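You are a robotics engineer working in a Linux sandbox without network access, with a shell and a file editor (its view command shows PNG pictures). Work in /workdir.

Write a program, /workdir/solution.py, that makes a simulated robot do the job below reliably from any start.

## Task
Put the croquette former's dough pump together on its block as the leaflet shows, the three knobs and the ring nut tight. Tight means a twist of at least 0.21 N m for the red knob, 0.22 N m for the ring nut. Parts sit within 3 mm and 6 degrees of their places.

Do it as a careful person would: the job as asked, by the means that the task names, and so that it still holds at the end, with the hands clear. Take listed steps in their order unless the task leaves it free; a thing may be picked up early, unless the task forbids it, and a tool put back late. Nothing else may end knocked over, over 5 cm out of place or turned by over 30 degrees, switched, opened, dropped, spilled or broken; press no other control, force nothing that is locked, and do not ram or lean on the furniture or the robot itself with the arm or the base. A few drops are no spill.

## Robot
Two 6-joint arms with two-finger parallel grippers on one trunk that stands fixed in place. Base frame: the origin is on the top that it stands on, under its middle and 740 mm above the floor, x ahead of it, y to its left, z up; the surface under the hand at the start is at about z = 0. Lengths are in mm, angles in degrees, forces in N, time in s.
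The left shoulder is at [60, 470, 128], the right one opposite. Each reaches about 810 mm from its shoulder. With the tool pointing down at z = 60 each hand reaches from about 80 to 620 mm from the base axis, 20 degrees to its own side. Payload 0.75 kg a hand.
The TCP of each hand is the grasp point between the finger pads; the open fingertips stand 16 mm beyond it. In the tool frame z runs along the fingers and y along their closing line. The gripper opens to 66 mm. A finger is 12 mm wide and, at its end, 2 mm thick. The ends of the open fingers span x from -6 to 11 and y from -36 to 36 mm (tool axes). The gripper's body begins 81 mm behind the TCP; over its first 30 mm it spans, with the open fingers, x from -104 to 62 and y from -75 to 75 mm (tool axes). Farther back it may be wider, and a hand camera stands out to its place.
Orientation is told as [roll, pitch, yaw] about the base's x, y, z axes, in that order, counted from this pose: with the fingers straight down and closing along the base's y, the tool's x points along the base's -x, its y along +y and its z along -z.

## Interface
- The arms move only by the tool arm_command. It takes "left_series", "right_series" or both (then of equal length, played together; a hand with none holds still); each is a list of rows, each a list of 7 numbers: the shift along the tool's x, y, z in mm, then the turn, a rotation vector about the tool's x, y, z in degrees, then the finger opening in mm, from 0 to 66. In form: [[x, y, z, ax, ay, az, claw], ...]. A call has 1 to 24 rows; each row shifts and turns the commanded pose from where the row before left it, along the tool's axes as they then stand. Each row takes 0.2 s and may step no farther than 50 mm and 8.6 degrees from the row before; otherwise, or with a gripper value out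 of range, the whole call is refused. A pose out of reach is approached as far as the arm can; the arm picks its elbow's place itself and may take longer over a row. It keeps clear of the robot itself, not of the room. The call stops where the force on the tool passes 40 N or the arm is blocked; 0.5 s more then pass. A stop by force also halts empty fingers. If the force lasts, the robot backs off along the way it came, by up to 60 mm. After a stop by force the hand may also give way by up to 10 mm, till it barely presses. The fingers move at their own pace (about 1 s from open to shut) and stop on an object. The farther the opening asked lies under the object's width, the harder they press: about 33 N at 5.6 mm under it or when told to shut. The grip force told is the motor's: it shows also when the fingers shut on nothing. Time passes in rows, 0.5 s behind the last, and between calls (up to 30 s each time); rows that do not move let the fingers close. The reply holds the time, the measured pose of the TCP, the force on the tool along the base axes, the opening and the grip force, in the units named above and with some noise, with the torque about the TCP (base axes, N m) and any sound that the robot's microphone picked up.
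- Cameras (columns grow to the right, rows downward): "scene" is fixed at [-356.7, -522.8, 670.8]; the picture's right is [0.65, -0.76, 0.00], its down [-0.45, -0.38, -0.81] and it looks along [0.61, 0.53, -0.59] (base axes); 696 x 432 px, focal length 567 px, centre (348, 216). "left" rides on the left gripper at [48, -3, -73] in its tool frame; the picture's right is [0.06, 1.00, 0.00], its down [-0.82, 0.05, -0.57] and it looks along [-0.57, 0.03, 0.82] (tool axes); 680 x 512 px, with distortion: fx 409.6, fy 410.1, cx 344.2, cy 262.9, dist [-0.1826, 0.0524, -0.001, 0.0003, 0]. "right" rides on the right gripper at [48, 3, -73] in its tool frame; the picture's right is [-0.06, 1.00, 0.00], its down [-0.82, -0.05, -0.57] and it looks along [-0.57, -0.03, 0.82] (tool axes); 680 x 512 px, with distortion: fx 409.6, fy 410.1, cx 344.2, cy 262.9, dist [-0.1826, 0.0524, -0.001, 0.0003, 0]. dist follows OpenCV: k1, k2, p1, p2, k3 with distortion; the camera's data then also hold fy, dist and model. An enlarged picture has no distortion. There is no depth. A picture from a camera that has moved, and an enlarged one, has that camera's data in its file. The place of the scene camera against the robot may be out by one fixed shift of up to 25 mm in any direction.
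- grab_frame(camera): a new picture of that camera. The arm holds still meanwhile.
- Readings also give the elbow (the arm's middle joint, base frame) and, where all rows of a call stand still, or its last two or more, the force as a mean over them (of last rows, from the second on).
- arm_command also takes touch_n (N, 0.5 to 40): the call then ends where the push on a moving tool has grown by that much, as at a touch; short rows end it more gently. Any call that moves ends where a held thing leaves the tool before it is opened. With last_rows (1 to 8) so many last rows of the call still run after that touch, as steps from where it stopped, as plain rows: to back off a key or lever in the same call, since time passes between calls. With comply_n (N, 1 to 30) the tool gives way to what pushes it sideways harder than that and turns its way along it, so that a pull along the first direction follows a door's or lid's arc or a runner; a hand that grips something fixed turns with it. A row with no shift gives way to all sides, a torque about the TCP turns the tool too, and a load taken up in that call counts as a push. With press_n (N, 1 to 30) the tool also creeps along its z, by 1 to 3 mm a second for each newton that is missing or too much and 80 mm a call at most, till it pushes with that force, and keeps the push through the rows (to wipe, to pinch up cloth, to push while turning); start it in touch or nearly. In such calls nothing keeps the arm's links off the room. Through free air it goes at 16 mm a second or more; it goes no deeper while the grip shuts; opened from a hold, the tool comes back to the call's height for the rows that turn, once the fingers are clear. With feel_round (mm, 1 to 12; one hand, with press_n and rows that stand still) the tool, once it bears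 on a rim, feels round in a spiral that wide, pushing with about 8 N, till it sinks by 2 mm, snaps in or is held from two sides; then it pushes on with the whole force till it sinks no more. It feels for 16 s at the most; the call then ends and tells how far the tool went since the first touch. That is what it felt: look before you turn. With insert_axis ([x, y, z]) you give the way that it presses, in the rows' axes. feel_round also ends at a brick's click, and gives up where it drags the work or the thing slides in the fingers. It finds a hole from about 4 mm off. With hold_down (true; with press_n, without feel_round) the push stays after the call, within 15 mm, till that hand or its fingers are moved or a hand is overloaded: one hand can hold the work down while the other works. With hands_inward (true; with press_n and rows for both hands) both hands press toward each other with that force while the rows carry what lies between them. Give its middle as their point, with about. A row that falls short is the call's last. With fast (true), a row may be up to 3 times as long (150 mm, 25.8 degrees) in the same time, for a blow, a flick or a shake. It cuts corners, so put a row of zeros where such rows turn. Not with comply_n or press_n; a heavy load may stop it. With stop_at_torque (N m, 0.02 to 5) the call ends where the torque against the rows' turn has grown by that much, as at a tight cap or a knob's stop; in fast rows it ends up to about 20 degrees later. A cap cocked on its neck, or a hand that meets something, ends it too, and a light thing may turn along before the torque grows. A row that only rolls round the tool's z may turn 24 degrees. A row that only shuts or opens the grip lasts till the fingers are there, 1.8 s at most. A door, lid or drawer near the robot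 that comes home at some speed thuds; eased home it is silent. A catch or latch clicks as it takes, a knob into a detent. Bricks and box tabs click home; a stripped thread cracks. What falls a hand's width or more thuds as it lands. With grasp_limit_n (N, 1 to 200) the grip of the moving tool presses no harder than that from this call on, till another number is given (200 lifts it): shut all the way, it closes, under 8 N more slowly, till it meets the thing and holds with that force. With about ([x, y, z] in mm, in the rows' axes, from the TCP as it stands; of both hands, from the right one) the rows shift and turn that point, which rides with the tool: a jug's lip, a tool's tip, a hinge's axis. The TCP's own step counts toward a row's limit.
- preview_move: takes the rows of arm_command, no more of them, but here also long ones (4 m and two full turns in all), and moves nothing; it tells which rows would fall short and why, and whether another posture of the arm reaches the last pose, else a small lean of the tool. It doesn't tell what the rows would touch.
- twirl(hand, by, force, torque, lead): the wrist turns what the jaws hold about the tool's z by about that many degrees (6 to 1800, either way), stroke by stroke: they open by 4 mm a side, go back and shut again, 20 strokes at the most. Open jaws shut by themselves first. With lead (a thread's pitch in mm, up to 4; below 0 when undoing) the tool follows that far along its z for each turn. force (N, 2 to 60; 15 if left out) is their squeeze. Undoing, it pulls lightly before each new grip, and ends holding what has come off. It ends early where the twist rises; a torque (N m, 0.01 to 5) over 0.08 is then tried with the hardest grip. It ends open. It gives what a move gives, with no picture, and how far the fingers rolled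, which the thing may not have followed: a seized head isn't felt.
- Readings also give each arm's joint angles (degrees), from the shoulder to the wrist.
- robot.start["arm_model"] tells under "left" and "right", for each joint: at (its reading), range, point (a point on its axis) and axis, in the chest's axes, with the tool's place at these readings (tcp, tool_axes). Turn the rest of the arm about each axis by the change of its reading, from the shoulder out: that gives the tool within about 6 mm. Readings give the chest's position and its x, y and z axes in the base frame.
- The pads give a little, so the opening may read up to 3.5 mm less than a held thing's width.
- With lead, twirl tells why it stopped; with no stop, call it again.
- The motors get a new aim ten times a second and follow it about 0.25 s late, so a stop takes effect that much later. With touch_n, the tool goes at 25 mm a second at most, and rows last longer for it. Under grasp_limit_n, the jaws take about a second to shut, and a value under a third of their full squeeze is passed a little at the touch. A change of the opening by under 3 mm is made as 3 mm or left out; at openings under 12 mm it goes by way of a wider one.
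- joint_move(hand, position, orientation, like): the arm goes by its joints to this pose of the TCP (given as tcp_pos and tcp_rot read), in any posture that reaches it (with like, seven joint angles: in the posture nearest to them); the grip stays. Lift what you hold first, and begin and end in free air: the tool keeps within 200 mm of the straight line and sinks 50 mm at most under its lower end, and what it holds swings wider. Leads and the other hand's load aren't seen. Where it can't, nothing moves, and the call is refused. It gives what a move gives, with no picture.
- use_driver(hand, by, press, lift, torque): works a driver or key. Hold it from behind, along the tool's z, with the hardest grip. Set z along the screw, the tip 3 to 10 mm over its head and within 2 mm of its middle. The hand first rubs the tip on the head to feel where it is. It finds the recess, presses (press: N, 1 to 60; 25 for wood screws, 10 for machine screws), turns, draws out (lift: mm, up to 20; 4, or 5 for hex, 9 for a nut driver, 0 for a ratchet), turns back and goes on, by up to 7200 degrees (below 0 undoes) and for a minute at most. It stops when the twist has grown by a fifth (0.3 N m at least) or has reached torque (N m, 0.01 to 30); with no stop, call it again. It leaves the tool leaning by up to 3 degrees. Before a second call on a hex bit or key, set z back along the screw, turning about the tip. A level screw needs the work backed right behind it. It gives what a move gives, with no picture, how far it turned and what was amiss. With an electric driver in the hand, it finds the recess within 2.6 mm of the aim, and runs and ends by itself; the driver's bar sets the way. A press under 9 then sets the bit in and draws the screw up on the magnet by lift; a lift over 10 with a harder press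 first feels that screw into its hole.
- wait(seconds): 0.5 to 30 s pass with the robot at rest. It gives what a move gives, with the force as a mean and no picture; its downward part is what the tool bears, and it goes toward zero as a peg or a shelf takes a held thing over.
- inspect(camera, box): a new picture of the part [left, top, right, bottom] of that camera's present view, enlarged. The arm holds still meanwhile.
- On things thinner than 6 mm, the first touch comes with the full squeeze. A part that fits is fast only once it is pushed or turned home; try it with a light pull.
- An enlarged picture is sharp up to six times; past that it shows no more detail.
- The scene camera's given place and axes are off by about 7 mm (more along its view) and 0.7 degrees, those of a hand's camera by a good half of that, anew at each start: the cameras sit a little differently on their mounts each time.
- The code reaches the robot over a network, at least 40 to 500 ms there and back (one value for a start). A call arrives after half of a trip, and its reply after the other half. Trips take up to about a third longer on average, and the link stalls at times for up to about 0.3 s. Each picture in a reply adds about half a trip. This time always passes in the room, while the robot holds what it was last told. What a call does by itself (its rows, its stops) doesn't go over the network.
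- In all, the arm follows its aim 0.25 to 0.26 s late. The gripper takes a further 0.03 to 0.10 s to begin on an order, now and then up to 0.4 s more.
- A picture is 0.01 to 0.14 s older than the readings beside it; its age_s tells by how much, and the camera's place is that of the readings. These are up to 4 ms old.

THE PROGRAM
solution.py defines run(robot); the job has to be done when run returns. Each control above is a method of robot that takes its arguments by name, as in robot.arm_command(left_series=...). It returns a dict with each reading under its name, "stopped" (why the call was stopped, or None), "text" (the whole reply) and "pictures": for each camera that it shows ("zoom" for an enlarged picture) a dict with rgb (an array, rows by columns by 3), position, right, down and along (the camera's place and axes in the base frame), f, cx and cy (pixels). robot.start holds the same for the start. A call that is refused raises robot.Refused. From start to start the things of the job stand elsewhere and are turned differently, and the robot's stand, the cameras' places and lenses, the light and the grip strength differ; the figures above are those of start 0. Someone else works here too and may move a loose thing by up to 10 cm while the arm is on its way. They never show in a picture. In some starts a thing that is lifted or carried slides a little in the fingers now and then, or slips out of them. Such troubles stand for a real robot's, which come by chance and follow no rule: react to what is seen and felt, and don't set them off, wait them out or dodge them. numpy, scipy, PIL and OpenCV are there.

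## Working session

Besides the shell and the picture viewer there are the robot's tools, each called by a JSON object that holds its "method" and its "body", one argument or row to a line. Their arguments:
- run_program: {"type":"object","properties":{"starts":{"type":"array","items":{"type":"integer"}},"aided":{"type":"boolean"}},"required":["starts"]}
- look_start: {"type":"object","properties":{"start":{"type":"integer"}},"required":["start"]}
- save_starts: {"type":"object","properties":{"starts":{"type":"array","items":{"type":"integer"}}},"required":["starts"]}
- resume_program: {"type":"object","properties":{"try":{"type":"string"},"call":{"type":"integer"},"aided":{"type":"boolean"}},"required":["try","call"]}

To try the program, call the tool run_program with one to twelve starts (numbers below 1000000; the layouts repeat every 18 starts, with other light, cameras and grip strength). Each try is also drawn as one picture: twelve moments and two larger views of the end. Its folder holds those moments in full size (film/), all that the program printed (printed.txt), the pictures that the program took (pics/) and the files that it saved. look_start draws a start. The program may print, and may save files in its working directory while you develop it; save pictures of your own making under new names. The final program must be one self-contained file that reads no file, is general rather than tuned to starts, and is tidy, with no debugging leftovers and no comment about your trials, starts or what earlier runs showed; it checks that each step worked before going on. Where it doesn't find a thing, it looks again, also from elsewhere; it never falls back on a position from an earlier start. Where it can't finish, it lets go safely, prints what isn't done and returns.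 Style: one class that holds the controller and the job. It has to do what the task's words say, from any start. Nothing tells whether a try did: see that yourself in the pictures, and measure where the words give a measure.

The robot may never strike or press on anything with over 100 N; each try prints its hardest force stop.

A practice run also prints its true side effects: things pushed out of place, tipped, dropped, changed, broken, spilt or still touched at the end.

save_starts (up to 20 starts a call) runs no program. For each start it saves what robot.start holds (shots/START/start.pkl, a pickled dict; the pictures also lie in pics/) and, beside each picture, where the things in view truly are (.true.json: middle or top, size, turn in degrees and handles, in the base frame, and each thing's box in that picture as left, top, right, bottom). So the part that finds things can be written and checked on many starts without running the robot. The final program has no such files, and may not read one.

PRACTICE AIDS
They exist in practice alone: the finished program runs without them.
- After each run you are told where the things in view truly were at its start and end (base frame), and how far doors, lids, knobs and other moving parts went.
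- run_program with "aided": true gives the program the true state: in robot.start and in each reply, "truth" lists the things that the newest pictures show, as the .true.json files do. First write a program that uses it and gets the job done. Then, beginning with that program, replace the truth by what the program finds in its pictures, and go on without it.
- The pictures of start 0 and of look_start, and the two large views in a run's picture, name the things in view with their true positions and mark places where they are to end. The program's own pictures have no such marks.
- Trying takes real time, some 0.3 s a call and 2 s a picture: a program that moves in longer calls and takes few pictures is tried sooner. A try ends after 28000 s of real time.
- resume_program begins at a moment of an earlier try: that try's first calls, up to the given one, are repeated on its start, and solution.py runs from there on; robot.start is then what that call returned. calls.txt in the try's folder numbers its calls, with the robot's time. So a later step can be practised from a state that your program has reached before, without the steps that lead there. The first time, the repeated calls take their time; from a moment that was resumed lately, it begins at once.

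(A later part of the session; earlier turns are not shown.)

```bash
cd /workdir && cat src/62_where.py src/65_plan.py
```

```text
    # ------------------------------------------------------------ what stands where

    def survey(self):
        """Calibrates both arms and finds the block, the leaflet and the parts."""
        views = []
        for arm in self.arms[::-1]:
            own = [self.look_from(arm, tool) for tool in self.lookouts(arm, SURVEY)]
            second = (self.look_from(arm, tool) for tool in self.lookouts(arm, SECOND_SURVEY))
            if not any(map(self.sight_block, own)) and self.block is None and not any(map(self.sight_block, second)):
                raise Setback('the pump block was not found')
            self.gauge_arm(arm)
            views += own
        for view in views:
            view.camera = self.camera_at(view.arm, view.angles)
            self.sight_block(view)
        for view in views:
            view.camera = self.camera_at(view.arm, view.angles)
        self.leaflet = find_leaflet(views)
        self.note_parts(views)
        for arm, tool in ((arm, tool) for arm in self.arms for tool in self.lookouts(arm, SECOND_SURVEY)):
            if any(map(self.lacking, ON_TABLE)):
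                self.note_parts([self.look_from(arm, tool)])
        GAUGE(self)  # dev
        LOG([(p.kind.name, *p.frame[:2, 3].round().tolist()) for p in self.parts])  # dev

    def table_part(self, view):
        """The part of a view that shows the table, without the leaflet and the pump."""
        hidden = outlines_of(view, BLOCK, self.block)
        hidden += [outline for part in self.parts if part.home
                   for outline in outlines_of(view, part.kind.shape, part.frame)]
        if self.leaflet is not None:
            paper = leaflet_face(np.linspace(-215, 215, 12), [[0], [130], [270]])
            hidden.append(hull(project(view, apply(self.leaflet, np.r_[paper, [(195, -215, 0), (195, 215, 0)]]))))
        return without(view.free * area_mask(view, WORK_AREA), hidden, 3)

    def spot(self, views, kinds):
        """The parts of these kinds that the views show on the table, the surest first."""
        fits = []
        for view in views:
            free = self.table_part(view)
            colours = colour_masks(view, free)
            for kind in kinds:
                found = spot_cover(view, free) if kind is COVER else spot_by_colour(view, kind, free, colours)
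                fits += [(fit.score, kind, fit.frame) for fit in found if fit.score > (0.6 if kind is COVER else 0.38)]
        return [new_part(kind, upright((*frame[:2, 3], 0), yaw_of(frame)))
                for _, kind, frame in sorted(fits, key=lambda entry: -entry[0])]

    def note_parts(self, views):
        """Adds what the views show of the parts whose whereabouts are not known."""
        def same_spot(part, other):
            reach = max(22, 0.8 * part.kind.radius * (other.kind is part.kind))
            return norm(part.frame[:2, 3] - other.frame[:2, 3]) < reach

        seen = list(self.parts)
        for part in self.spot(views, [kind for kind in ON_TABLE if kind is not COVER or self.lacking(kind)]):
            in_vain = sum(same_spot(part, other) for other in self.missed if other.kind is part.kind)
            if in_vain > 1 or any(same_spot(part, other) for other in seen):
                continue
            seen.append(part)
            LOG('spotted', part.kind.name, part.frame[:2, 3], self.lacking(part.kind))  # dev
            if self.lacking(part.kind):
                self.parts.append(part)
                if part.kind is HOLDER:
                    self.parts += [new_part(SHAFT, part.frame @ pose(hole), hole) for hole in HOLDER_HOLES]

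    def lacking(self, kind):
        return sum(part.kind is kind for part in self.parts) < kind.count

    def loose(self, kind):
        return [part for part in self.parts if part.kind is kind and part.home is None]

    def forget(self, part, reason):
        """Strikes a part off that is not where it should be, along with what stands in it."""
        self.parts = [other for other in self.parts
                      if other is not part and (part.kind is not HOLDER or other.hole is None)]
        self.missed.append(part)
        raise Setback(f'the {part.kind.name} {reason}')

    def search(self, kind):
        """Looks for a part: round where it was last known, then all over the table."""
        points, close = self.obstacles(), []
        for part in [part for part in self.missed if part.kind is kind][-1:]:
            point = part.frame[:3, 3] * (1, 1, 0)
            arm = self.arms[int(point[1] < self.block[1, 3])]
            close = [(arm, self.aimed_at(arm, point, 300, bearing_of(arm.chain, point) + turned, slant=28))
                     for turned in (0, -90, 90)]
        far = [(arm, tool) for table in (SURVEY, SECOND_SURVEY) for arm in self.arms
               for tool in self.lookouts(arm, table)]
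        for arm, tool in close + far:
            if self.lacking(kind) and self.strain(arm, tool, WIDEST, points) < np.inf:
                self.note_parts([self.look_from(arm, tool)])

    def obstacles(self, but=None):
        """Points on everything that a hand has to keep clear of."""
        points = [apply(self.block, BLOCK.rims[::3, :3])]
        points += lathe((48, 20), (48, 45), *((25, z) for z in range(60, 400, 30)))
        for arm in self.arms:
            points += lathe((100, 15), (80, 50), (80, 90), (60, 130), centre=arm.chain.shoulder[:2])
        if self.leaflet is not None:
            points.append(apply(self.leaflet, leaflet_face(np.linspace(-214, 214, 30), np.c_[0:271:15])))
            points.append(apply(self.leaflet, [(x, y, 0) for x in range(0, 200, 15) for y in (-214, 214)]))
        points += [apply(part.frame, part.kind.shape.rims[::4, :3]) for part in self.parts if part is not but]
        return np.vstack(points)

    # ------------------------------------------------------------ planning

    def routes(self, arm, start, goal):
        """Ways from start to goal over everything on the table: straight first, then by open space."""
        level = 14 + max(STUD_Z, *(part.frame[2, 3] + part.kind.shape.height for part in self.parts
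                                   if part is not arm.held))

        def raised(tool):
            lowest = apply(tool, (0, 0, FINGERTIPS))[2]
            if arm.held:
                lowest = min(lowest, apply(tool @ arm.held.grip, arm.held.kind.shape.corners)[:, 2].min())
            return within_reach(arm.chain, lifted(tool, max(0, level - lowest)), 3)

        first, last = raised(start), raised(goal)
        polar = [to_polar(arm.chain, tool) for tool in (first, last)]
        middle = [from_polar(arm.chain, np.r_[-45 * arm.side, 360, max(first[2, 3], last[2, 3]) + 10, end[3:]]) for end in polar]
        for way in ([first, last], [first, *middle, last]):
            way = [tool for before, tool in zip([start, *way], way) if norm(step_between(before, tool)) > 1]
            yield [*way[:-1], goal] if way and norm(step_between(way[-1], goal)) <= 1 else [*way, goal]

    def route(self, arm, start, goal, points):
        """The way with more room round the hand and its load, as far as that matters."""
        def room(way):
            least = 10.0
            for tool in (tool for leg in zip(way, way[1:-1]) for tool in sweep(arm.chain, *leg, 40)):
                least = min(least, hand_clearance(tool, arm.opening, points))
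                if arm.held:
                    least = min(least, load_clearance(arm.held.kind.shape, tool @ arm.held.grip, points))
            return least

        return max(self.routes(arm, start, goal), key=room)

    def travel(self, arm, goal):
        self.move(arm, *(self.route(arm, arm.tool, goal, self.obstacles(arm.held)) if self.parts else [goal]))

    def make_room(self, arm):
        """Takes the other arm out of this one's way."""
        for other in self.arms:
            if other is not arm:
                self.park(other)

    def park(self, arm):
        if not arm.parked:
            self.travel(arm, hand_pose((260, 390 * arm.side, 200), -20 * arm.side))
            arm.parked = True

    def passable(self, arm, goals):
        """Whether the arm can pass through these poses, by its model and by the robot's own word."""
        poses = self.poses_through(arm, goals, 60)
        path = self.joint_path(arm, poses)
        if path is None:
            return False
        ends = {int(np.argmin([norm(step_between(goal, tool)) for tool in poses])) for goal in goals}
        chosen = sorted(ends | {*np.linspace(0, len(path) - 1, 24 - len(ends)).round().astype(int)})
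        aims = [arm.command, *(self.resting_command(arm, path[i]) for i in chosen)]
        aims = [forward(arm.chain, angles)[0] for angles in aims]
        rows = [[*map(float, step_between(np.eye(4), inv(a) @ b)), float(arm.opening)] for a, b in zip(aims, aims[1:])]
        return 'fall short' not in self.robot.preview_move(**{f'{arm.name}_series': rows})['text']

    @staticmethod
    def strain(arm, tool, opening, points, rise=0.0):
        """How awkward a pose is for an arm; infinite if it is out of reach or too tight."""
        spare = np.minimum(spare_reach(arm.chain, tool), spare_reach(arm.chain, lifted(tool, rise)))
        twist = abs(to_polar(arm.chain, tool)[3])
        if spare.min() < 3 or twist > 160:
            return np.inf
        room = hand_clearance(tool, opening, points)
        if room < 0.5:
            return np.inf
        return (twist / 70) ** 2 + np.sum(np.maximum(0, 1 - spare / 22) ** 2) * 6 + max(0, 1 - room / 14) ** 2 * 8

    def options(self, parts, places, upright_only):
        """Every way to take one of the parts to one of the places, the easiest first."""
        found = []
        for part, arm in product(parts, self.arms):
            kind, points = part.kind, self.obstacles(part)

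            @lru_cache(None)
            def putting(index, yaw, pitch):
                place = places[index]
                return self.strain(arm, grasp_pose(kind, place.frame, yaw, pitch), kind.width + 8, points, place.rise)

            for pitch, yaw in product((0,) if upright_only else PITCHES, range(-180, 180, 15)):
                grasp = grasp_pose(kind, part.frame, yaw, pitch)
                taking = self.strain(arm, grasp, min(WIDEST, kind.width + 16), points, 0 if part.hole is None else 20)
                for index, place in enumerate(places if np.isfinite(taking) else ()):
                    turned = yaw + round(yaw_of(place.frame) - yaw_of(part.frame)) * place.keyed
                    cost, end = min((putting(index, end, pitch), end) for end in
                                    wrap(np.arange(0, 360, kind.period if place.keyed else 15) + turned))
                    if np.isfinite(cost):
                        found.append(SimpleNamespace(cost=taking + cost + (pitch / 11) ** 2, arm=arm, part=part,
                                                     place=place, yaw=yaw, pitch=pitch, end_yaw=end))
        return sorted(found, key=lambda option: option.cost)

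    def choose(self, options):
        """The first option that the arm can really go through."""
        for option in options[:60]:
            arm, kind = option.arm, option.part.kind
            self.make_room(arm)
            grasp = grasp_pose(kind, option.part.frame, option.yaw, option.pitch)
            put = grasp_pose(kind, option.place.frame, option.end_yaw, option.pitch)
            way = self.route(arm, arm.tool, self.hover_over(arm, kind, grasp), self.obstacles())
            if self.passable(arm, [*way, grasp, *next(self.routes(arm, grasp, put))]):
                LOG('chosen', kind.name, arm.name, 'cost %.1f' % option.cost, option.yaw, option.pitch, option.end_yaw, option.part.frame[:3, 3], option.place.frame[:3, 3])  # dev
                return option
        return None

    def staging_places(self, part, places):
        """Free spots on the table from which an arm could take a part to one of the places upright."""
        kind, points = part.kind, self.obstacles(part)

        def least_strain(arm, frame):
            return min(self.strain(arm, grasp_pose(kind, frame, yaw, 0), kind.width + 16, points)
                       for yaw in range(-180, 180, 45))

        arm = min(self.arms, key=lambda arm: min(least_strain(arm, place.frame) for place in places))
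        spots = [upright((x, y * arm.side, 0)) for x in range(120, 481, 40) for y in range(-60, 221, 40)]
        spots = [spot for spot in spots if norm(points[:, :2] - spot[:2, 3], axis=1).min() > kind.radius + 25
                 and norm(spot[:2, 3] - part.frame[:2, 3]) > 40 and least_strain(arm, spot) < 2]
        spots.sort(key=lambda spot: norm(spot[:2, 3] - self.arms[arm.side > 0].chain.shoulder[:2]))
        return [new_place(spot, 10) for spot in spots[:4]]

    def plan(self, kind, places):
        """How to take a part to one of the places or, failing that, to hand it over by way of the table."""
        parts = self.loose(kind)
        option = self.choose(self.options(parts, places, bool(kind.pitch)))
        for part in parts:
            option = option or self.choose(self.options([part], self.staging_places(part, places), False))
        if option is None:
            raise Setback(f'no hand can get at the {kind.name}')
        return option

    @staticmethod
    def hover_over(arm, kind, grasp):
        back = max(40.0, (kind.shape.height + 14 - kind.tips) / -grasp[2, 2])
        return within_reach(arm.chain, grasp @ pose((0, 0, -back)), 3)
```

```bash
cd /workdir && cat src/70_hand.py src/80_job.py src/90_run.py
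```

```text
    # ------------------------------------------------------------ handling a part

    def examine(self, part, view):
        """Measures a loose part in a close view, and strikes it off if it is not there."""
        shape, start = part.kind.shape, part.frame
        doubt, reaches = (4, 4, 0.2, 0.25, 0.25, 8), (14, 9, 5, 3, 2, 2)
        if part.hole is not None:
            holder = self.loose(HOLDER)[0]
            self.examine(holder, view)
            shape, start = part.kind.showing, holder.frame @ pose(part.hole)
            doubt, reaches = (1, 1, 0.5, 0.3, 0.3, 1), (4, 3, 2)
        fit = fit_shape(view, shape, start, doubt, reaches)
        LOG('examine', part.kind.name, '%.2f' % fit.support, fit.count, step_between(start, fit.frame))  # dev
        DRAW(view, shape, fit.frame)  # dev
        CHECK(self, part.kind, fit.frame)  # dev
        if fit.support < 0.45:
            self.forget(part, 'is not where it was')
        part.frame = fit.frame

    def pick(self, option):
        arm, part, kind = option.arm, option.part, option.part.kind
        arm.opening = min(WIDEST, kind.width + 16)
        self.travel(arm, self.hover_over(arm, kind, grasp_pose(kind, part.frame, option.yaw, option.pitch)))
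        self.examine(part, self.look(arm))
        grasp = grasp_pose(kind, part.frame, option.yaw, option.pitch)
        self.move(arm, grasp @ pose((0, 0, -3)), stride=12)
        self.settle(arm, grasp)
        if kind is SEAL:
            self.move(arm, lifted(grasp, -PRESS), stride=2, free=False)
        grip = inv(arm.tool) @ part.frame
        self.set_fingers(arm, 0, grasp_limit_n=kind.squeeze)
        if not kind.width - 6 < arm.width < kind.width + 3:
            raise Setback(f'the fingers missed the {kind.name}')
        grip[1, 3] = 0
        if part.hole is not None or part.frame[2, 3] < 2:
            part.origin = new_place(part.frame, 10 if part.hole is None else 21, kind is COVER, hole=part.hole)
        arm.held, part.grip, part.hole = part, grip, None
        self.move(arm, within_reach(arm.chain, lifted(arm.tool, 22), 1), stride=8)

    def measure_load(self, arm, view):
        """Measures how the part sits in the fingers, where it may have slid or swung."""
        part, doubt = arm.held, (1.5, 0.6, 1.2, 0.6, 1.5, 3)
        close = seen_from(view, arm.tool)
        fit = fit_shape(close, part.kind.shape, part.grip, doubt, (9, 6, 4, 3, 2, 2))
        LOG('load', part.kind.name, '%.2f' % fit.support, fit.count, step_between(part.grip, fit.frame))  # dev
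        if fit.support < 0.7:
            pads = pose((2.5, 0, FINGERTIPS - part.kind.contact / 2))
            starts = [pads @ pose((x, 0, z), turn((0, swing, 0))) @ inv(pads) @ part.grip
                      for x in (-3, 0, 3) for z in (-3, 0, 3, 7) for swing in (0, -10, 10)]
            other = best_fit(close, part.kind.shape, starts, doubt, (6, 4, 3, 2, 2))
            LOG('load wide', part.kind.name, '%.2f' % other.support, other.count, step_between(part.grip, other.frame))  # dev
            fit = other if other.support > fit.support + 0.06 else fit
        DRAW(view, part.kind.shape, arm.tool @ fit.frame)  # dev
        CHECK(self, part.kind, arm.tool @ fit.frame)  # dev
        part.grip = fit.frame

    def block_seen(self, arm, view):
        """The block's pose as this view has it, which takes in what the calibration misses here."""
        hidden = outlines_of(view, arm.held.kind.shape, arm.tool @ arm.held.grip)
        hidden += [outline for part in self.parts if part.home
                   for outline in outlines_of(view, part.kind.showing, part.frame)]
        free = without(view.free, hidden, 3)
        fit = fit_shape(view, BLOCK, self.block, (1, 1, 0.8, 0.2, 0.2, 0.3), (5, 3, 2, 2), free)
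        LOG('block here', '%.2f' % fit.support, fit.count, step_between(self.block, fit.frame))  # dev
        DRAW(view, BLOCK, fit.frame, free)  # dev
        return fit.frame if fit.support > 0.5 and fit.count > 30 else self.block

    @staticmethod
    def holding_at(arm, frame, keyed, yaw):
        """The tool pose that has the held part at frame, with the hand turned near to yaw."""
        period, grip = arm.held.kind.period, arm.held.grip
        spin = wrap(yaw - yaw_of(frame @ inv(grip)))
        if keyed:
            spin = period * np.round(spin / period)
        return frame @ upright((0, 0, 0), spin) @ inv(grip)

    def line_up(self, arm, place, yaw, aside):
        """Brings the held part just over a place; gives the tool pose that has it seated."""
        seated = self.holding_at(arm, place.frame, place.keyed, yaw)
        for _ in range(3):
            self.settle(arm, lifted(seated, place.rise + 2), arm.held.grip[:3, 3], 2.5)
            view = self.look(arm)
            self.measure_load(arm, view)
            frame = self.block_seen(arm, view) @ inv(self.block) @ place.frame if place.step else place.frame
            seated = self.holding_at(arm, frame, place.keyed, yaw) @ pose((*aside, 0))
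            miss = step_between(lifted(seated, place.rise) @ arm.held.grip, arm.tool @ arm.held.grip)
            LOG('miss', miss)  # dev
            if norm(miss[:2]) < 3 and norm(miss[3:]) < 3:
                break
        self.settle(arm, lifted(seated, place.rise - 1), arm.held.grip[:3, 3], 0.7)
        return seated

    def lower(self, arm, seated, rise):
        """Lowers the held part in stages, so as not to lean on it if it catches; True if it goes home."""
        foot = arm.held.grip[:3, 3]
        for height in np.linspace(rise, -PRESS, int(rise / 10) + 2)[1:]:
            self.move(arm, lifted(seated, height), stride=3, free=False)
            to_go = apply(arm.tool, foot)[2] - apply(seated, foot)[2]
            LOG('to go %.1f of %.1f' % (to_go, height), (apply(arm.tool, foot) - apply(seated, foot))[:2])  # dev
            if to_go > max(6, height + 5):
                return False
        return True

    def put(self, arm, place, yaw):
        """Seats the held part at a place, aiming a little aside each time that it catches."""
        seated = self.holding_at(arm, place.frame, place.keyed, yaw)
        self.travel(arm, lifted(seated, place.rise + 6))
        for aside in ((0, 0), (0, 0), (1, 0), (-1, 0), (0, 1), (0, -1)):
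            seated = self.line_up(arm, place, yaw, aside)
            if self.lower(arm, seated, place.rise):
                return seated
            LOG('CAUGHT')  # dev
            self.move(arm, lifted(seated, place.rise + 4), stride=8)
        raise Setback(f'the {arm.held.kind.name} does not go into its place')

    def let_go(self, arm, kind):
        """Opens the fingers and lifts them clear of the part."""
        part, arm.held = arm.held, None
        if part:
            part.frame = arm.tool @ part.grip
        self.set_fingers(arm, kind.width + 10)
        clear = max(32, kind.shape.height - kind.tips + 12)
        self.move(arm, within_reach(arm.chain, lifted(arm.tool, clear), 3), stride=15)

    def set_down(self, arm, place, yaw):
        """Stands the held part on the table, or in the shaft block."""
        part = arm.held
        self.put(arm, place, yaw)
        self.let_go(arm, part.kind)
        part.frame, part.hole = pose(place.frame[:3, 3], turn((0, 0, yaw_of(part.frame)))), place.hole

    def height_in_pump(self, arm, part, place):
        """Looks at a part that was let go at a place; gives its foot's height over where it is to end."""
        kind, step, view = part.kind, place.step, self.look(arm)
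        final = lifted(place.frame, step.final - step.release)
        if kind is SEAL:
            CHECK(self, kind, final)  # dev
            if colour_share(view, kind, final) < 0.1:
                self.forget(part, 'is not in its place')
            part.frame = final
            return 0.0
        turns = (0,) if kind.period in (0, 360) else np.arange(0, kind.period, 15)
        starts = [lifted(final, height) @ upright((0, 0, 0), spin)
                  for height in np.arange(0, step.entry - step.final + 4, 4) for spin in turns]
        fit = best_fit(view, kind.showing, starts, (1.5, 1.5, 2, 1, 1, 6), (8, 5, 3, 2))
        LOG('in pump', kind.name, '%.2f' % fit.support, fit.count, step_between(final, fit.frame))  # dev
        DRAW(view, kind.showing, fit.frame)  # dev
        CHECK(self, kind, fit.frame)  # dev
        if fit.support < 0.45:
            self.forget(part, 'is not in its place')
        part.frame = fit.frame
        if norm(fit.frame[:2, 3] - final[:2, 3]) > 3 or tilt_of(fit.frame) > 5:
            return np.inf
        return fit.frame[2, 3] - final[2, 3]

    # ------------------------------------------------------------ screwing

    def start_thread(self, arm, seated):
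        """Turns the held part about its own axis, bearing on it, so that its thread takes."""
        grip = arm.held.grip
        angle = min(150, STROKE[1] - arm.roll)
        turning = [lifted(seated, -PRESS) @ grip @ upright((0, 0, 0), -spin) @ inv(grip)
                   for spin in np.linspace(0, angle, 7)[1:]]
        self.move(arm, *turning, free=False)

    def stroke(self, arm, kind, frame):
        """Takes a new, light grip and turns till the wrist's roll ends or the part resists."""
        def centre():
            self.settle(arm, grasp_pose(kind, frame, yaw_of(arm.tool), 0), within=1.6)

        if arm.opening == 0:
            self.set_fingers(arm, kind.width + 10)
        centre()
        self.roll(arm, -60 * np.floor((arm.roll - STROKE[0]) / 60))
        centre()
        self.set_fingers(arm, 0, grasp_limit_n=11)
        if not kind.width - 6 < arm.width < kind.width + 4:
            raise Setback(f'the fingers missed the {kind.name}')
        return self.roll(arm, STROKE[1] - arm.roll, stop_at_torque=0.12)

    def tighten(self, arm, twist):
        """Turns on in small steps with the full grip; True once the wrist bears that twist."""
        self.set_fingers(arm, 0, grasp_limit_n=FULL_GRIP)
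        for _ in range(12):
            if arm.roll > STROKE[1] + 22:
                break
            self.roll(arm, 3.5, pause=2)
            if arm.twist > twist:
                return True
        return False

    def screw_home(self, part):
        """Screws a started part down and tight, and checks that it has come down all the way."""
        kind, place, arm = part.kind, part.home, part.home.arm
        self.make_room(arm)
        arm.opening = kind.width + 10
        frame = pose((*place.frame[:2, 3], part.frame[2, 3]))
        grasp = grasp_pose(kind, frame, yaw_of(arm.tool), 0)
        if norm(grasp[:2, 3] - arm.tool[:2, 3]) > 4:
            self.travel(arm, lifted(grasp, 32))
        self.move(arm, grasp, stride=12)
        advance = kind.pitch * 300 / 360
        drags, tight = [0.06], False
        for strokes_left in range(int((frame[2, 3] - place.step.final) / advance) + 5, 0, -1):
            if self.stroke(arm, kind, frame) and arm.twist < 0.22 and strokes_left > 1:
                drags.append(arm.twist)
                frame[2, 3] = max(place.step.final, frame[2, 3] - advance)
            elif tight := self.tighten(arm, 1.55 * kind.tight + max(0.06, np.median(drags))):
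                break
        self.let_go(arm, kind)
        height = self.height_in_pump(arm, part, place)
        part.done = tight and height < 3
        if not part.done:
            if height > place.step.release - place.step.final - 1:
                part.home = None
            raise Setback(f'the {kind.name} did not screw down')

    # ------------------------------------------------------------ the job

    def open_places(self, step):
        """The places of a step that have no part yet."""
        fitted = [part for part in self.parts if part.kind is step.kind and part.home]
        meshing = step.kind is GEAR and bool(fitted)
        yaw = GEAR.period / 2 - yaw_of(inv(self.block) @ fitted[0].frame) if meshing else 0
        return [new_place(self.block @ upright((*spot, step.release), yaw), step.entry - step.release + 5,
                          meshing or step.kind is COVER, step, index)
                for index, spot in enumerate(step.spots) if all(part.home.index != index for part in fitted)]

    def fit_part(self, step):
        """Takes one part to its place in the pump, or on its way there, and checks that it sits."""
        kind = step.kind
        if not self.loose(kind):
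            self.search(HOLDER if kind is SHAFT else kind)
            if not self.loose(kind):
                raise Setback(f'no {kind.name} was found')
        option = self.plan(kind, self.open_places(step))
        arm, part, place = option.arm, option.part, option.place
        self.pick(option)
        if place.step is None:
            self.set_down(arm, place, option.end_yaw)
            return
        seated = self.put(arm, place, option.end_yaw)
        if kind.pitch:
            self.start_thread(arm, seated)
        self.let_go(arm, kind)
        allowed = 3.5 + (step.release - step.final if kind.pitch else 0)
        if self.height_in_pump(arm, part, place) > allowed:
            raise Setback(f'the {kind.name} does not sit right')
        part.home, part.done, place.arm = place, not kind.pitch, arm

    def free_hands(self):
        """Puts back what a hand holds, and opens fingers that are shut."""
        for arm in self.arms:
            if arm.held:
                self.set_down(arm, arm.held.origin, yaw_of(arm.tool))
            elif arm.opening == 0:
                self.set_fingers(arm, arm.width + 12)

    def unfinished(self, step):
        return len(step.spots) - sum(part.done for part in self.parts if part.kind is step.kind)

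    def do_step(self, step):
        for _ in range(3 * len(step.spots) + PATIENCE):
            started = [part for part in self.parts if part.home and not part.done]
            try:
                self.free_hands()
                if started:
                    self.screw_home(started[0])
                else:
                    self.fit_part(step)
            except Setback as setback:
                print(f'Setback: {setback}.')
                LOG('SETBACK', setback)  # dev
            STATE(self, step.kind.name)  # dev
            if not self.unfinished(step):
                return
        raise Setback(f'the {step.kind.name} could not be fitted')

    def stand_back(self):
        """Leaves both hands empty and clear of the work."""
        for action in (self.free_hands, *(partial(self.park, arm) for arm in self.arms)):
            try:
                action()
            except (Setback, self.robot.Refused) as trouble:
                print(f'Could not stand back: {trouble}.')

    def work(self):
        try:
            self.survey()
            STATE(self, 'survey')  # dev
            for step in STEPS:
                self.do_step(step)
        except (Setback, self.robot.Refused) as trouble:
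            print(f'Stopped: {trouble}.')
        self.stand_back()
        left = [f'{self.unfinished(step)} x {step.kind.name}' for step in STEPS if self.unfinished(step)]
        print(f'Not done: {", ".join(left)}.' if left else 'The pump is put together.')


def run(robot):
    PumpJob(robot).work()
```

```bash
cd /workdir && cat src/10_geom.py src/20_shapes.py src/30_models.py src/50_kin.py
```

```text
# ---------------------------------------------------------------- poses

FINGERS_DOWN = np.diag([-1.0, 1.0, -1.0])


def pose(position=(0, 0, 0), rotation=np.eye(3)):
    matrix = np.eye(4)
    matrix[:3, :3], matrix[:3, 3] = rotation, position
    return matrix


def turn(vector):
    """The rotation matrix of a rotation vector."""
    return cv2.Rodrigues(np.radians(np.asarray(vector, float)))[0]


def turn_of(rotation):
    """The rotation vector of a rotation matrix."""
    return Rotation.from_matrix(rotation[:3, :3]).as_rotvec(degrees=True)


def upright(position, yaw=0.0):
    return pose(position, turn((0, 0, yaw)))


def hand_pose(position, yaw, pitch=0.0):
    """A tool pose with the fingers down; the hand camera looks toward the yaw."""
    return pose(position, turn((0, 0, yaw)) @ turn((0, pitch, 0)) @ FINGERS_DOWN)


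def yaw_of(frame):
    return np.degrees(np.arctan2(-frame[0, 1], frame[1, 1]))


def tilt_of(frame):
    return np.degrees(np.arccos(min(1.0, abs(frame[2, 2]))))


def wrap(angle, period=360.0):
    return (angle + period / 2) % period - period / 2


def apply(frame, points):
    return np.asarray(points, float) @ frame[:3, :3].T + frame[:3, 3]


def nudged(frame, step):
    """The frame shifted by step[:3] and turned about its origin by step[3:], in outer axes."""
    return pose(frame[:3, 3] + step[:3], turn(step[3:]) @ frame[:3, :3])


def step_between(start, end):
    return np.r_[end[:3, 3] - start[:3, 3], turn_of(end[:3, :3] @ start[:3, :3].T)]


def lifted(frame, height):
    return pose(frame[:3, 3] + (0, 0, height), frame[:3, :3])


# ---------------------------------------------------------------- shapes

CELL = 0.25


def circle(radius, centre=(0, 0), corners=48):
    angle = np.arange(corners) * 2 * np.pi / corners
    return np.c_[np.cos(angle), np.sin(angle)] * radius + centre


def lobed(radius, depth, lobes):
    points = circle(1.0, corners=12 * lobes)
    return points * (radius + depth * np.cos(np.arange(12 * lobes) * np.pi / 6))[:, None]


def rectangle(x0, x1, y0, y1):
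    return np.array([(x0, y0), (x1, y0), (x1, y1), (x0, y1)], float)


def hull(*outlines):
    return cv2.convexHull(np.vstack(outlines).astype(np.float32))[:, 0].astype(float)


def ring(outline, z):
    return np.c_[outline, np.full(len(outline), float(z))]


def prism(outline, *heights):
    return [ring(outline, z) for z in heights]


def lathe(*profile, centre=(0, 0)):
    return [ring(circle(radius, centre), z) for radius, z in profile]


def along_lines(starts, ends, spacing):
    """Evenly spaced points on a chain of straight lines, each with the line's direction."""
    lengths = norm(ends - starts, axis=1) + 1e-9
    reached = np.cumsum(lengths)
    count = max(2, int(round(reached[-1] / spacing)))
    at = (np.arange(count) + 0.5) * reached[-1] / count
    line = np.searchsorted(reached, at)
    direction = (ends - starts)[line] / lengths[line, None]
    return np.c_[ends[line] - direction * (reached[line] - at)[:, None], direction]


def solid(bodies, holes=(), extras=(), spacing=1.5, plain=()):
    """An edge model from stacks of rings: bodies, holes cut in them, extras set on top.

    The rings of a stack rise; its rims are edges, apart from those listed in plain.
    """
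    stacks = [*bodies, *holes, *extras]
    corners = np.vstack([r for stack in stacks for r in stack])
    origin = corners[:, :2].min(0) - 2
    relief = np.zeros(((corners[:, :2].max(0) + 2 - origin) / CELL).astype(int), np.float32)
    for group, is_hole in ((bodies, False), (holes, True), (extras, False)):
        for stack in group:
            layer = np.full_like(relief, 1e3 if is_hole else 0)
            levels = [low + (high - low) * part for low, high in zip(stack, stack[1:])
                      for part in np.linspace(0, 1, 9)]
            for level in levels[::-1] if is_hole else levels:
                cells = np.round((level[:, 1::-1] - origin[::-1]) / CELL * 16).astype(np.int32)
                cv2.fillPoly(layer, [cells], float(level[0, 2]), shift=4)
            relief = np.minimum(relief, layer) if is_hole else np.maximum(relief, layer)
    rims = np.vstack([along_lines(r, np.roll(r, -1, 0), spacing) for stack in stacks
                      for r in stack if not any(r is other for other in plain)])
    shape = SimpleNamespace(origin=origin, spacing=spacing, corners=corners, height=corners[:, 2].max(),
                            relief=cv2.erode(relief, np.ones((3, 3), np.uint8)),
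                            walls=[w for stack in (*bodies, *extras) for w in zip(stack, stack[1:])])
    across = np.c_[rims[:, 4], -rims[:, 3], np.zeros(len(rims))]
    sides = [relief_at(shape, rims[:, :3] + side * across) for side in (-0.8, 0.8)]
    shape.rims = rims[np.abs(sides[0] - sides[1]) > 0.2]
    return shape


def relief_at(shape, points):
    cell = np.round((points[..., :2] - shape.origin) / CELL).astype(int)
    cell = np.clip(cell, 0, np.array(shape.relief.shape) - 1)
    return shape.relief[cell[..., 0], cell[..., 1]]


def edges_seen(shape, eye):
    """The rims and outlines of a shape that an eye in its frame sees: points and directions."""
    edges = [shape.rims]
    for low, high in shape.walls:
        normal = np.cross(np.roll(low, -1, 0) - low, high - low)
        facing = np.einsum('ij,ij->i', normal, eye - low) > 0
        if high[0, 2] - low[0, 2] > 2 * shape.spacing:
            edges += [along_lines(low[i:i + 1], high[i:i + 1], shape.spacing)
                      for i in np.flatnonzero(facing != np.roll(facing, 1))]
    edges = np.vstack(edges)
    ray = eye - edges[:, :3]
    ray /= norm(ray, axis=1)[:, None]
    path = edges[:, None, :3] + ray[:, None] * np.arange(1.0, 1.6 * shape.height + 2, 0.7)[:, None]
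    return edges[(relief_at(shape, path) <= np.maximum(path[..., 2], 0)).all(1)]


# ---------------------------------------------------------------- the pump, in its block's frame

BORES = np.array([(0, -20.5), (0, 20.5)])
STUDS = np.array([(50.0, 0.0), (-48.0, 68.0), (-48.0, -68.0)])
INLET, OUTLET = np.array([-48.0, 0.0]), np.array([38.0, -75.0])
POCKET_Z, BLOCK_Z, STUD_Z, OUTLET_Z = 20.0, 38.0, 55.0, 64.0
PUMP_OUTLINE = hull(*(circle(17, stud) for stud in STUDS), [(-74.1, 0), (21.5, 49.4), (21.5, -49.4)])
HOLDER_HOLES = np.array([(-30.0, 0.0, 4.0), (30.0, 0.0, 4.0)])
FULL_GRIP = 200


def block_shape():
    plate = prism(rectangle(-83.7, 75.9, -104.7, 104.7), 0, 3.2)
    body = prism(PUMP_OUTLINE, 3.2, BLOCK_Z)
    lug = prism(hull(circle(21, OUTLET), [(0, -55.6), (34, -31)]), 3.2, BLOCK_Z)
    pockets = [prism(circle(25.8, bore), POCKET_Z, BLOCK_Z) for bore in BORES]
    pockets.append(prism(rectangle(-54.2, 32, -6.15, 6.15), POCKET_Z, BLOCK_Z))
    bores = [prism(circle(5.25, bore), 4, POCKET_Z) for bore in BORES]
    studs = [lathe((4, BLOCK_Z), (4, STUD_Z - 1), (3, STUD_Z), centre=stud) for stud in STUDS]
    outlet = lathe((18.65, BLOCK_Z), (18.65, OUTLET_Z), centre=OUTLET)
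    mouth = lathe((13.4, OUTLET_Z - 18), (13.4, OUTLET_Z - 1), (14.4, OUTLET_Z), centre=OUTLET)
    plain = [stack[0] for stack in (plate, body, lug, mouth, *pockets, *bores, *studs)]
    return solid([plate, body, lug, outlet], [*pockets, *bores, mouth], studs, 2.0,
                 plain + [mouth[1], *(stud[1] for stud in studs)])


def holder_shape():
    return solid([prism(rectangle(-55, 55, -22.5, 22.5), 0, 20)], spacing=2.0)


def shaft_shape(sunk):
    foot = [(5, sunk)] if sunk else [(3.7, 0), (5, 1.3)]
    return solid([lathe(*foot, (5, 45.7), (3.7, 47))], spacing=0.7)


def gear_shape():
    def teeth(shrink):
        flank = [(14.45, 3.6 - shrink), (19.7, 3.2 - shrink), (24.25 - shrink, 1.35 - shrink / 2)]
        tooth = np.array([*((x, -y) for x, y in flank), *flank[::-1], (13.75, 5.7)])
        return np.vstack([tooth @ turn((0, 0, 45 * k))[:2, :2].T for k in range(8)])

    wheel = [ring(teeth(0), 0), ring(teeth(0), 16), ring(teeth(1), 17.5)]
    return solid([wheel, lathe((11, 17.5), (11, 32))], [lathe((5.4, 0), (5.4, 31), (6.4, 32))], spacing=1.0)


def cover_shape():
    holes = [*(circle(11.8, bore) for bore in BORES), *(circle(4.7, stud) for stud in STUDS)]
    holes = [prism(hole - INLET, 0, 8) for hole in holes] + [lathe((11.9, 0), (11.9, 34))]
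    return solid([prism(PUMP_OUTLINE - INLET, 0, 8), lathe((13.9, 8), (13.9, 34))], holes, spacing=2.0,
                 plain=[hole[0] for hole in holes])


def knob_shape():
    head = [ring(lobed(radius, 1.1, 6), z) for radius, z in ((14.75, 10.5), (14.75, 21.3), (13.4, 23))]
    return solid([lathe((8, 0), (8, 10.5)), head], spacing=1.0)


def tube_shape():
    return solid([lathe((12.9, 0), (12.9, 5)), lathe((4.95, 5), (4.95, 46.6), (3.7, 48))],
                 [lathe((3.3, 5), (3.3, 48))], spacing=1.0)


def seal_shape():
    return solid([lathe((12.65, 0), (12.65, 5))], [lathe((5.85, 0), (5.85, 4), (6.7, 5))], spacing=0.8)


def nozzle_shape():
    return solid([lathe((12.8, 0), (12.8, 6)), lathe((18.1, 6), (18.1, 9)),
                  lathe((12.1, 9), (12.1, 25.8), (9.6, 36))], [lathe((7, 0), (7, 36))], spacing=1.0)


def nut_shape():
    return solid([lathe((23.55, 0), (23.55, 15), (22.6, 16))], [lathe((12.9, 12), (12.9, 16))], spacing=1.2)


def leaflet_face(across, height):
    """Points on the leaning leaflet, in a frame at the middle of its foot with x away from the reader."""
    across, height = np.broadcast_arrays(across, height)
    return np.stack([0.5 * height, across, height], -1).reshape(-1, 3)


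def part_kind(name, shape, colour, count=1, period=0, width=0.0, tips=0.0, contact=0.0, squeeze=FULL_GRIP,
              pitch=0.0, tight=0.0, showing=None):
    """What there is to know of a kind of part.

    It looks the same after a turn by period. The fingers take it where it is width wide, with their
    tips that high over its foot and contact of their length on it. A threaded part has a pitch and
    is tight from that twist on. showing is what can be seen of it when it stands in a bore.
    """
    return SimpleNamespace(name=name, shape=shape, colour=colour, count=count, period=period, width=width,
                           tips=tips, contact=contact, squeeze=squeeze, pitch=pitch, tight=tight,
                           showing=showing or shape, off_centre=0.0 if pitch else 2.5,
                           radius=norm(shape.corners[:, :2], axis=1).max())


BLOCK = block_shape()
HOLDER = part_kind('shaft block', holder_shape(), 'warm', period=180)
SHAFT = part_kind('shaft', shaft_shape(0), 'white', 2, width=10, tips=27, contact=18, showing=shaft_shape(16))
GEAR = part_kind('gear', gear_shape(), 'white', 2, period=45, width=22, tips=20, contact=12)
COVER = part_kind('cover', cover_shape(), None, period=360, width=28, tips=12, contact=20)
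KNOB = part_kind('knob', knob_shape(), 'red', 3, period=60, width=30, tips=8, contact=16,
                 pitch=1.25, tight=0.21)
TUBE = part_kind('filling tube', tube_shape(), 'warm', width=10, tips=27, contact=18)
SEAL = part_kind('seal', seal_shape(), 'blue', width=25, tips=0.5, contact=4, squeeze=6)
NOZZLE = part_kind('nozzle', nozzle_shape(), 'white', width=24, tips=12, contact=14)
NUT = part_kind('ring nut', nut_shape(), 'warm', width=48, tips=3, contact=12, pitch=2.0, tight=0.22)
ON_TABLE = (HOLDER, GEAR, COVER, KNOB, TUBE, SEAL, NOZZLE, NUT)

# The leaflet's steps: the part, where it goes, and the heights of its foot where it first meets
# the pump, where the fingers let it go and where it ends.
Step = namedtuple('Step', 'kind spots entry release final')
STEPS = (Step(SHAFT, BORES, POCKET_Z, 4.0, 4.0),
         Step(GEAR, BORES, 51.0, POCKET_Z, POCKET_Z),
         Step(COVER, [INLET], STUD_Z, BLOCK_Z, BLOCK_Z),
         Step(KNOB, STUDS, STUD_Z, 53.5, 46.0),
         Step(TUBE, [OUTLET], OUTLET_Z, 46.0, 46.0),
         Step(SEAL, [OUTLET], 94.0, 65.0, 52.0),
         Step(NOZZLE, [OUTLET], 94.0, 57.0, 57.0),
         Step(NUT, [OUTLET], 94.0, 62.4, 56.0))

# ---------------------------------------------------------------- arms

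JOINTS = [0, 1, 3, 4, 5, 6]
WAIST_LIMIT = 75.0
FINGERTIPS = 16.0


def read_pose(reply, hand):
    angles = Rotation.from_euler('xyz', reply[f'{hand}_tcp_rot'], degrees=True)
    return pose(reply[f'{hand}_tcp_pos'], angles.as_matrix() @ FINGERS_DOWN)


def picture_pose(picture):
    axes = np.c_[picture['right'], picture['down'], picture['along']]
    return pose(picture['position'], Rotation.from_matrix(axes).as_matrix())


def arm_chain(start, hand):
    """The joint axes and the tool of an arm at its first readings, in the base frame."""
    model = start['arm_model'][hand]
    chest = np.round(start['chest position'])
    points, axes = np.array(model['point'])[JOINTS] + chest, np.array(model['axis'])[JOINTS]
    tool = pose(model['tcp'] + chest, Rotation.from_matrix(np.transpose(model['tool_axes'])).as_matrix())
    return SimpleNamespace(at=np.array(model['at'])[JOINTS], limits=np.array(model['range'])[JOINTS],
                           points=points, axes=axes / norm(axes, axis=1)[:, None], tool=tool,
                           shoulder=points[1], wrist=apply(inv(tool), points[4]),
                           clockwise=np.sign(axes[5] @ tool[:3, 2]),
                           span=norm(points[2] - points[1]) + norm(points[4] - points[2]))


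def forward(chain, angles):
    """The tool's pose at these joint angles, and the joints' points and axes."""
    frame, points, axes = np.eye(4), [], []
    for point, axis, angle in zip(chain.points, chain.axes, angles - chain.at):
        points.append(apply(frame, point))
        axes.append(frame[:3, :3] @ axis)
        spin = turn(axis * angle)
        frame = frame @ pose(point - spin @ point, spin)
    return frame @ chain.tool, np.array(points), np.array(axes)


def sag_and_play(chain, angles):
    """How far the joints' aims lie off their readings under the arm's weight, and by friction."""
    _, (_, shoulder, elbow, _, wrist, _), _ = forward(chain, angles)
    lever = (elbow - shoulder)[:2] @ (wrist - shoulder)[:2] / norm((wrist - shoulder)[:2]) / 300
    return (np.array([0, -0.55 - 0.9 * lever, -0.5, 0, 0, 0]),
            np.array([0.28, 0.4 + 0.46 * lever, 0.43, 0.12, 0.09, 0.28]))


def solve_angles(chain, goal, angles):
    """The joint angles near these that put the tool at the goal, or None."""
    angles = np.array(angles, float)
    for _ in range(40):
        tool, points, axes = forward(chain, angles)
        slopes = np.r_[np.radians(np.cross(axes, tool[:3, 3] - points).T), axes.T]
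        step = np.linalg.lstsq(slopes, step_between(tool, goal), rcond=None)[0]
        angles += step * min(1.0, 12 / (np.abs(step).max() + 1e-9))
        if np.abs(step).max() < 0.01:
            return angles
    return None


def bearing_of(chain, point):
    return np.degrees(np.arctan2(point[1] - chain.shoulder[1], point[0] - chain.shoulder[0]))


def spare_reach(chain, tool):
    """How much farther the wrist could go: away from the shoulder, and round toward the trunk."""
    wrist = apply(tool, chain.wrist)
    swing = np.radians(WAIST_LIMIT - abs(bearing_of(chain, wrist)))
    return np.array([chain.span - norm(wrist - chain.shoulder), swing * norm((wrist - chain.shoulder)[:2])])


def within_reach(chain, tool, spare=6.0):
    """The pose, leant as far as it takes to bring the wrist into its range."""
    bearing = bearing_of(chain, tool[:3, 3])
    for _ in range(90):
        outward, sideways = spare_reach(chain, tool) < spare
        if not outward and not sideways:
            break
        lean = turn((0, 0, bearing)) @ (0.5 * sideways * np.sign(bearing), -0.5 * outward, 0)
        tool = nudged(tool, np.r_[0, 0, 0, lean])
    return tool


def to_polar(chain, tool):
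    """The wrist's bearing and distance from the arm's base, then the tool's height, yaw and lean."""
    wrist = apply(tool, chain.wrist)
    bearing = bearing_of(chain, wrist)
    rotation = turn((0, 0, -bearing)) @ tool[:3, :3] @ FINGERS_DOWN
    axis = np.array([-rotation[1, 2], rotation[0, 2], 0])
    lean = axis / (norm(axis) + 1e-12) * np.degrees(np.arctan2(norm(axis), rotation[2, 2]))
    return np.r_[bearing, norm((wrist - chain.shoulder)[:2]), tool[2, 3],
                 yaw_of(turn(-lean) @ rotation), lean[:2]]


def from_polar(chain, polar):
    bearing, distance, height, yaw, *lean = polar
    rotation = turn((*lean, 0)) @ turn((0, 0, yaw)) @ FINGERS_DOWN
    hand = pose((*((distance, 0) - (rotation @ chain.wrist)[:2]), height), rotation)
    return upright((*chain.shoulder[:2], 0), bearing) @ hand


def sweep(chain, start, goal, stride):
    """Poses on the way round the arm's base from start to goal, slowing toward the end."""
    first, last = to_polar(chain, start), to_polar(chain, goal)
    change = last - first
    length = max(norm([np.radians(change[0]) * max(first[1], last[1]), *change[1:3]]),
                 6 * norm([change[0] + change[3], *change[4:]]))
    count = int(length / stride) + 1
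    weights = np.r_[0.6, np.ones(count - 1), 0.5, 0.2] if length > 4 else np.ones(count)
    parts = np.cumsum(weights) / weights.sum()
    return [within_reach(chain, from_polar(chain, first + change * part), (2, -6)) for part in parts]


def grasp_pose(kind, frame, yaw, pitch):
    """The tool pose that has a standing part between the pads."""
    pad = np.array([kind.off_centre + 2 * abs(np.sin(np.radians(pitch))), 0, FINGERTIPS - kind.contact / 2])
    tool = hand_pose((0, 0, 0), yaw, pitch)
    lowest = apply(tool, [(-1, 0, FINGERTIPS - 1), (8.6, 0, FINGERTIPS)])[:, 2].min()
    tool[:3, 3] = *(frame[:2, 3] - apply(tool, pad)[:2]), frame[2, 3] + kind.tips - lowest
    return tool


def hand_clearance(tool, opening, points):
    """The least distance of the fingers, camera and gripper body from these points and the table."""
    def box(*gaps):
        return (norm(np.maximum(gaps, 0), axis=0) + np.minimum(np.max(gaps, axis=0), 0)).min()

    x, y, z = apply(inv(tool), points).T
    beside, back = np.abs(y) - opening / 2, np.clip(FINGERTIPS - z, 0, 70)
    thickness = np.where(back < 40, 2 + 0.45 * back, 42)
    low_corners = [(x_end, y_end, z_end) for x_end, z_end, half in ((-104, -81, 75), (75, -55, 25))
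                   for y_end in (-half, half)]
    return min(box(np.abs(x - 3) - 7 - 0.2 * back, np.maximum(-beside, beside - thickness), z - FINGERTIPS),
               box(np.abs(x - 50) - 25, np.abs(y) - 25, z + 55),
               box(np.abs(x + 21) - 83, np.abs(y) - 75, z + 81),
               apply(tool, low_corners)[:, 2].min() - 8)


def load_clearance(shape, frame, points):
    """The least distance of a carried part from these points."""
    local, sides = apply(inv(frame), points), circle(1.0, corners=16).T
    outside = (local[:, :2] @ sides - (shape.corners[:, :2] @ sides).max(0)).max(1)
    return np.maximum(outside, np.abs(local[:, 2] - shape.height / 2) - shape.height / 2).min()


def finger_shadow(opening, side):
    """The outline of a finger and its carriage as the hand camera sees it, in the tool's frame."""
    corners = np.array([(8.6, 0, 15.5), (8.6, 2, 15.5), (18.5, 20, -30), (18.5, 110, -30), (-30, 110, -51),
                        (-30, 0, -51), (-13.5, 0, -51), (-0.8, 0, 14.5)])
    corners = (corners + (0, opening / 2, 0)) * (1, side, 1)
    return along_lines(corners, np.roll(corners, -1, 0), 2.0)[:, :3]
```

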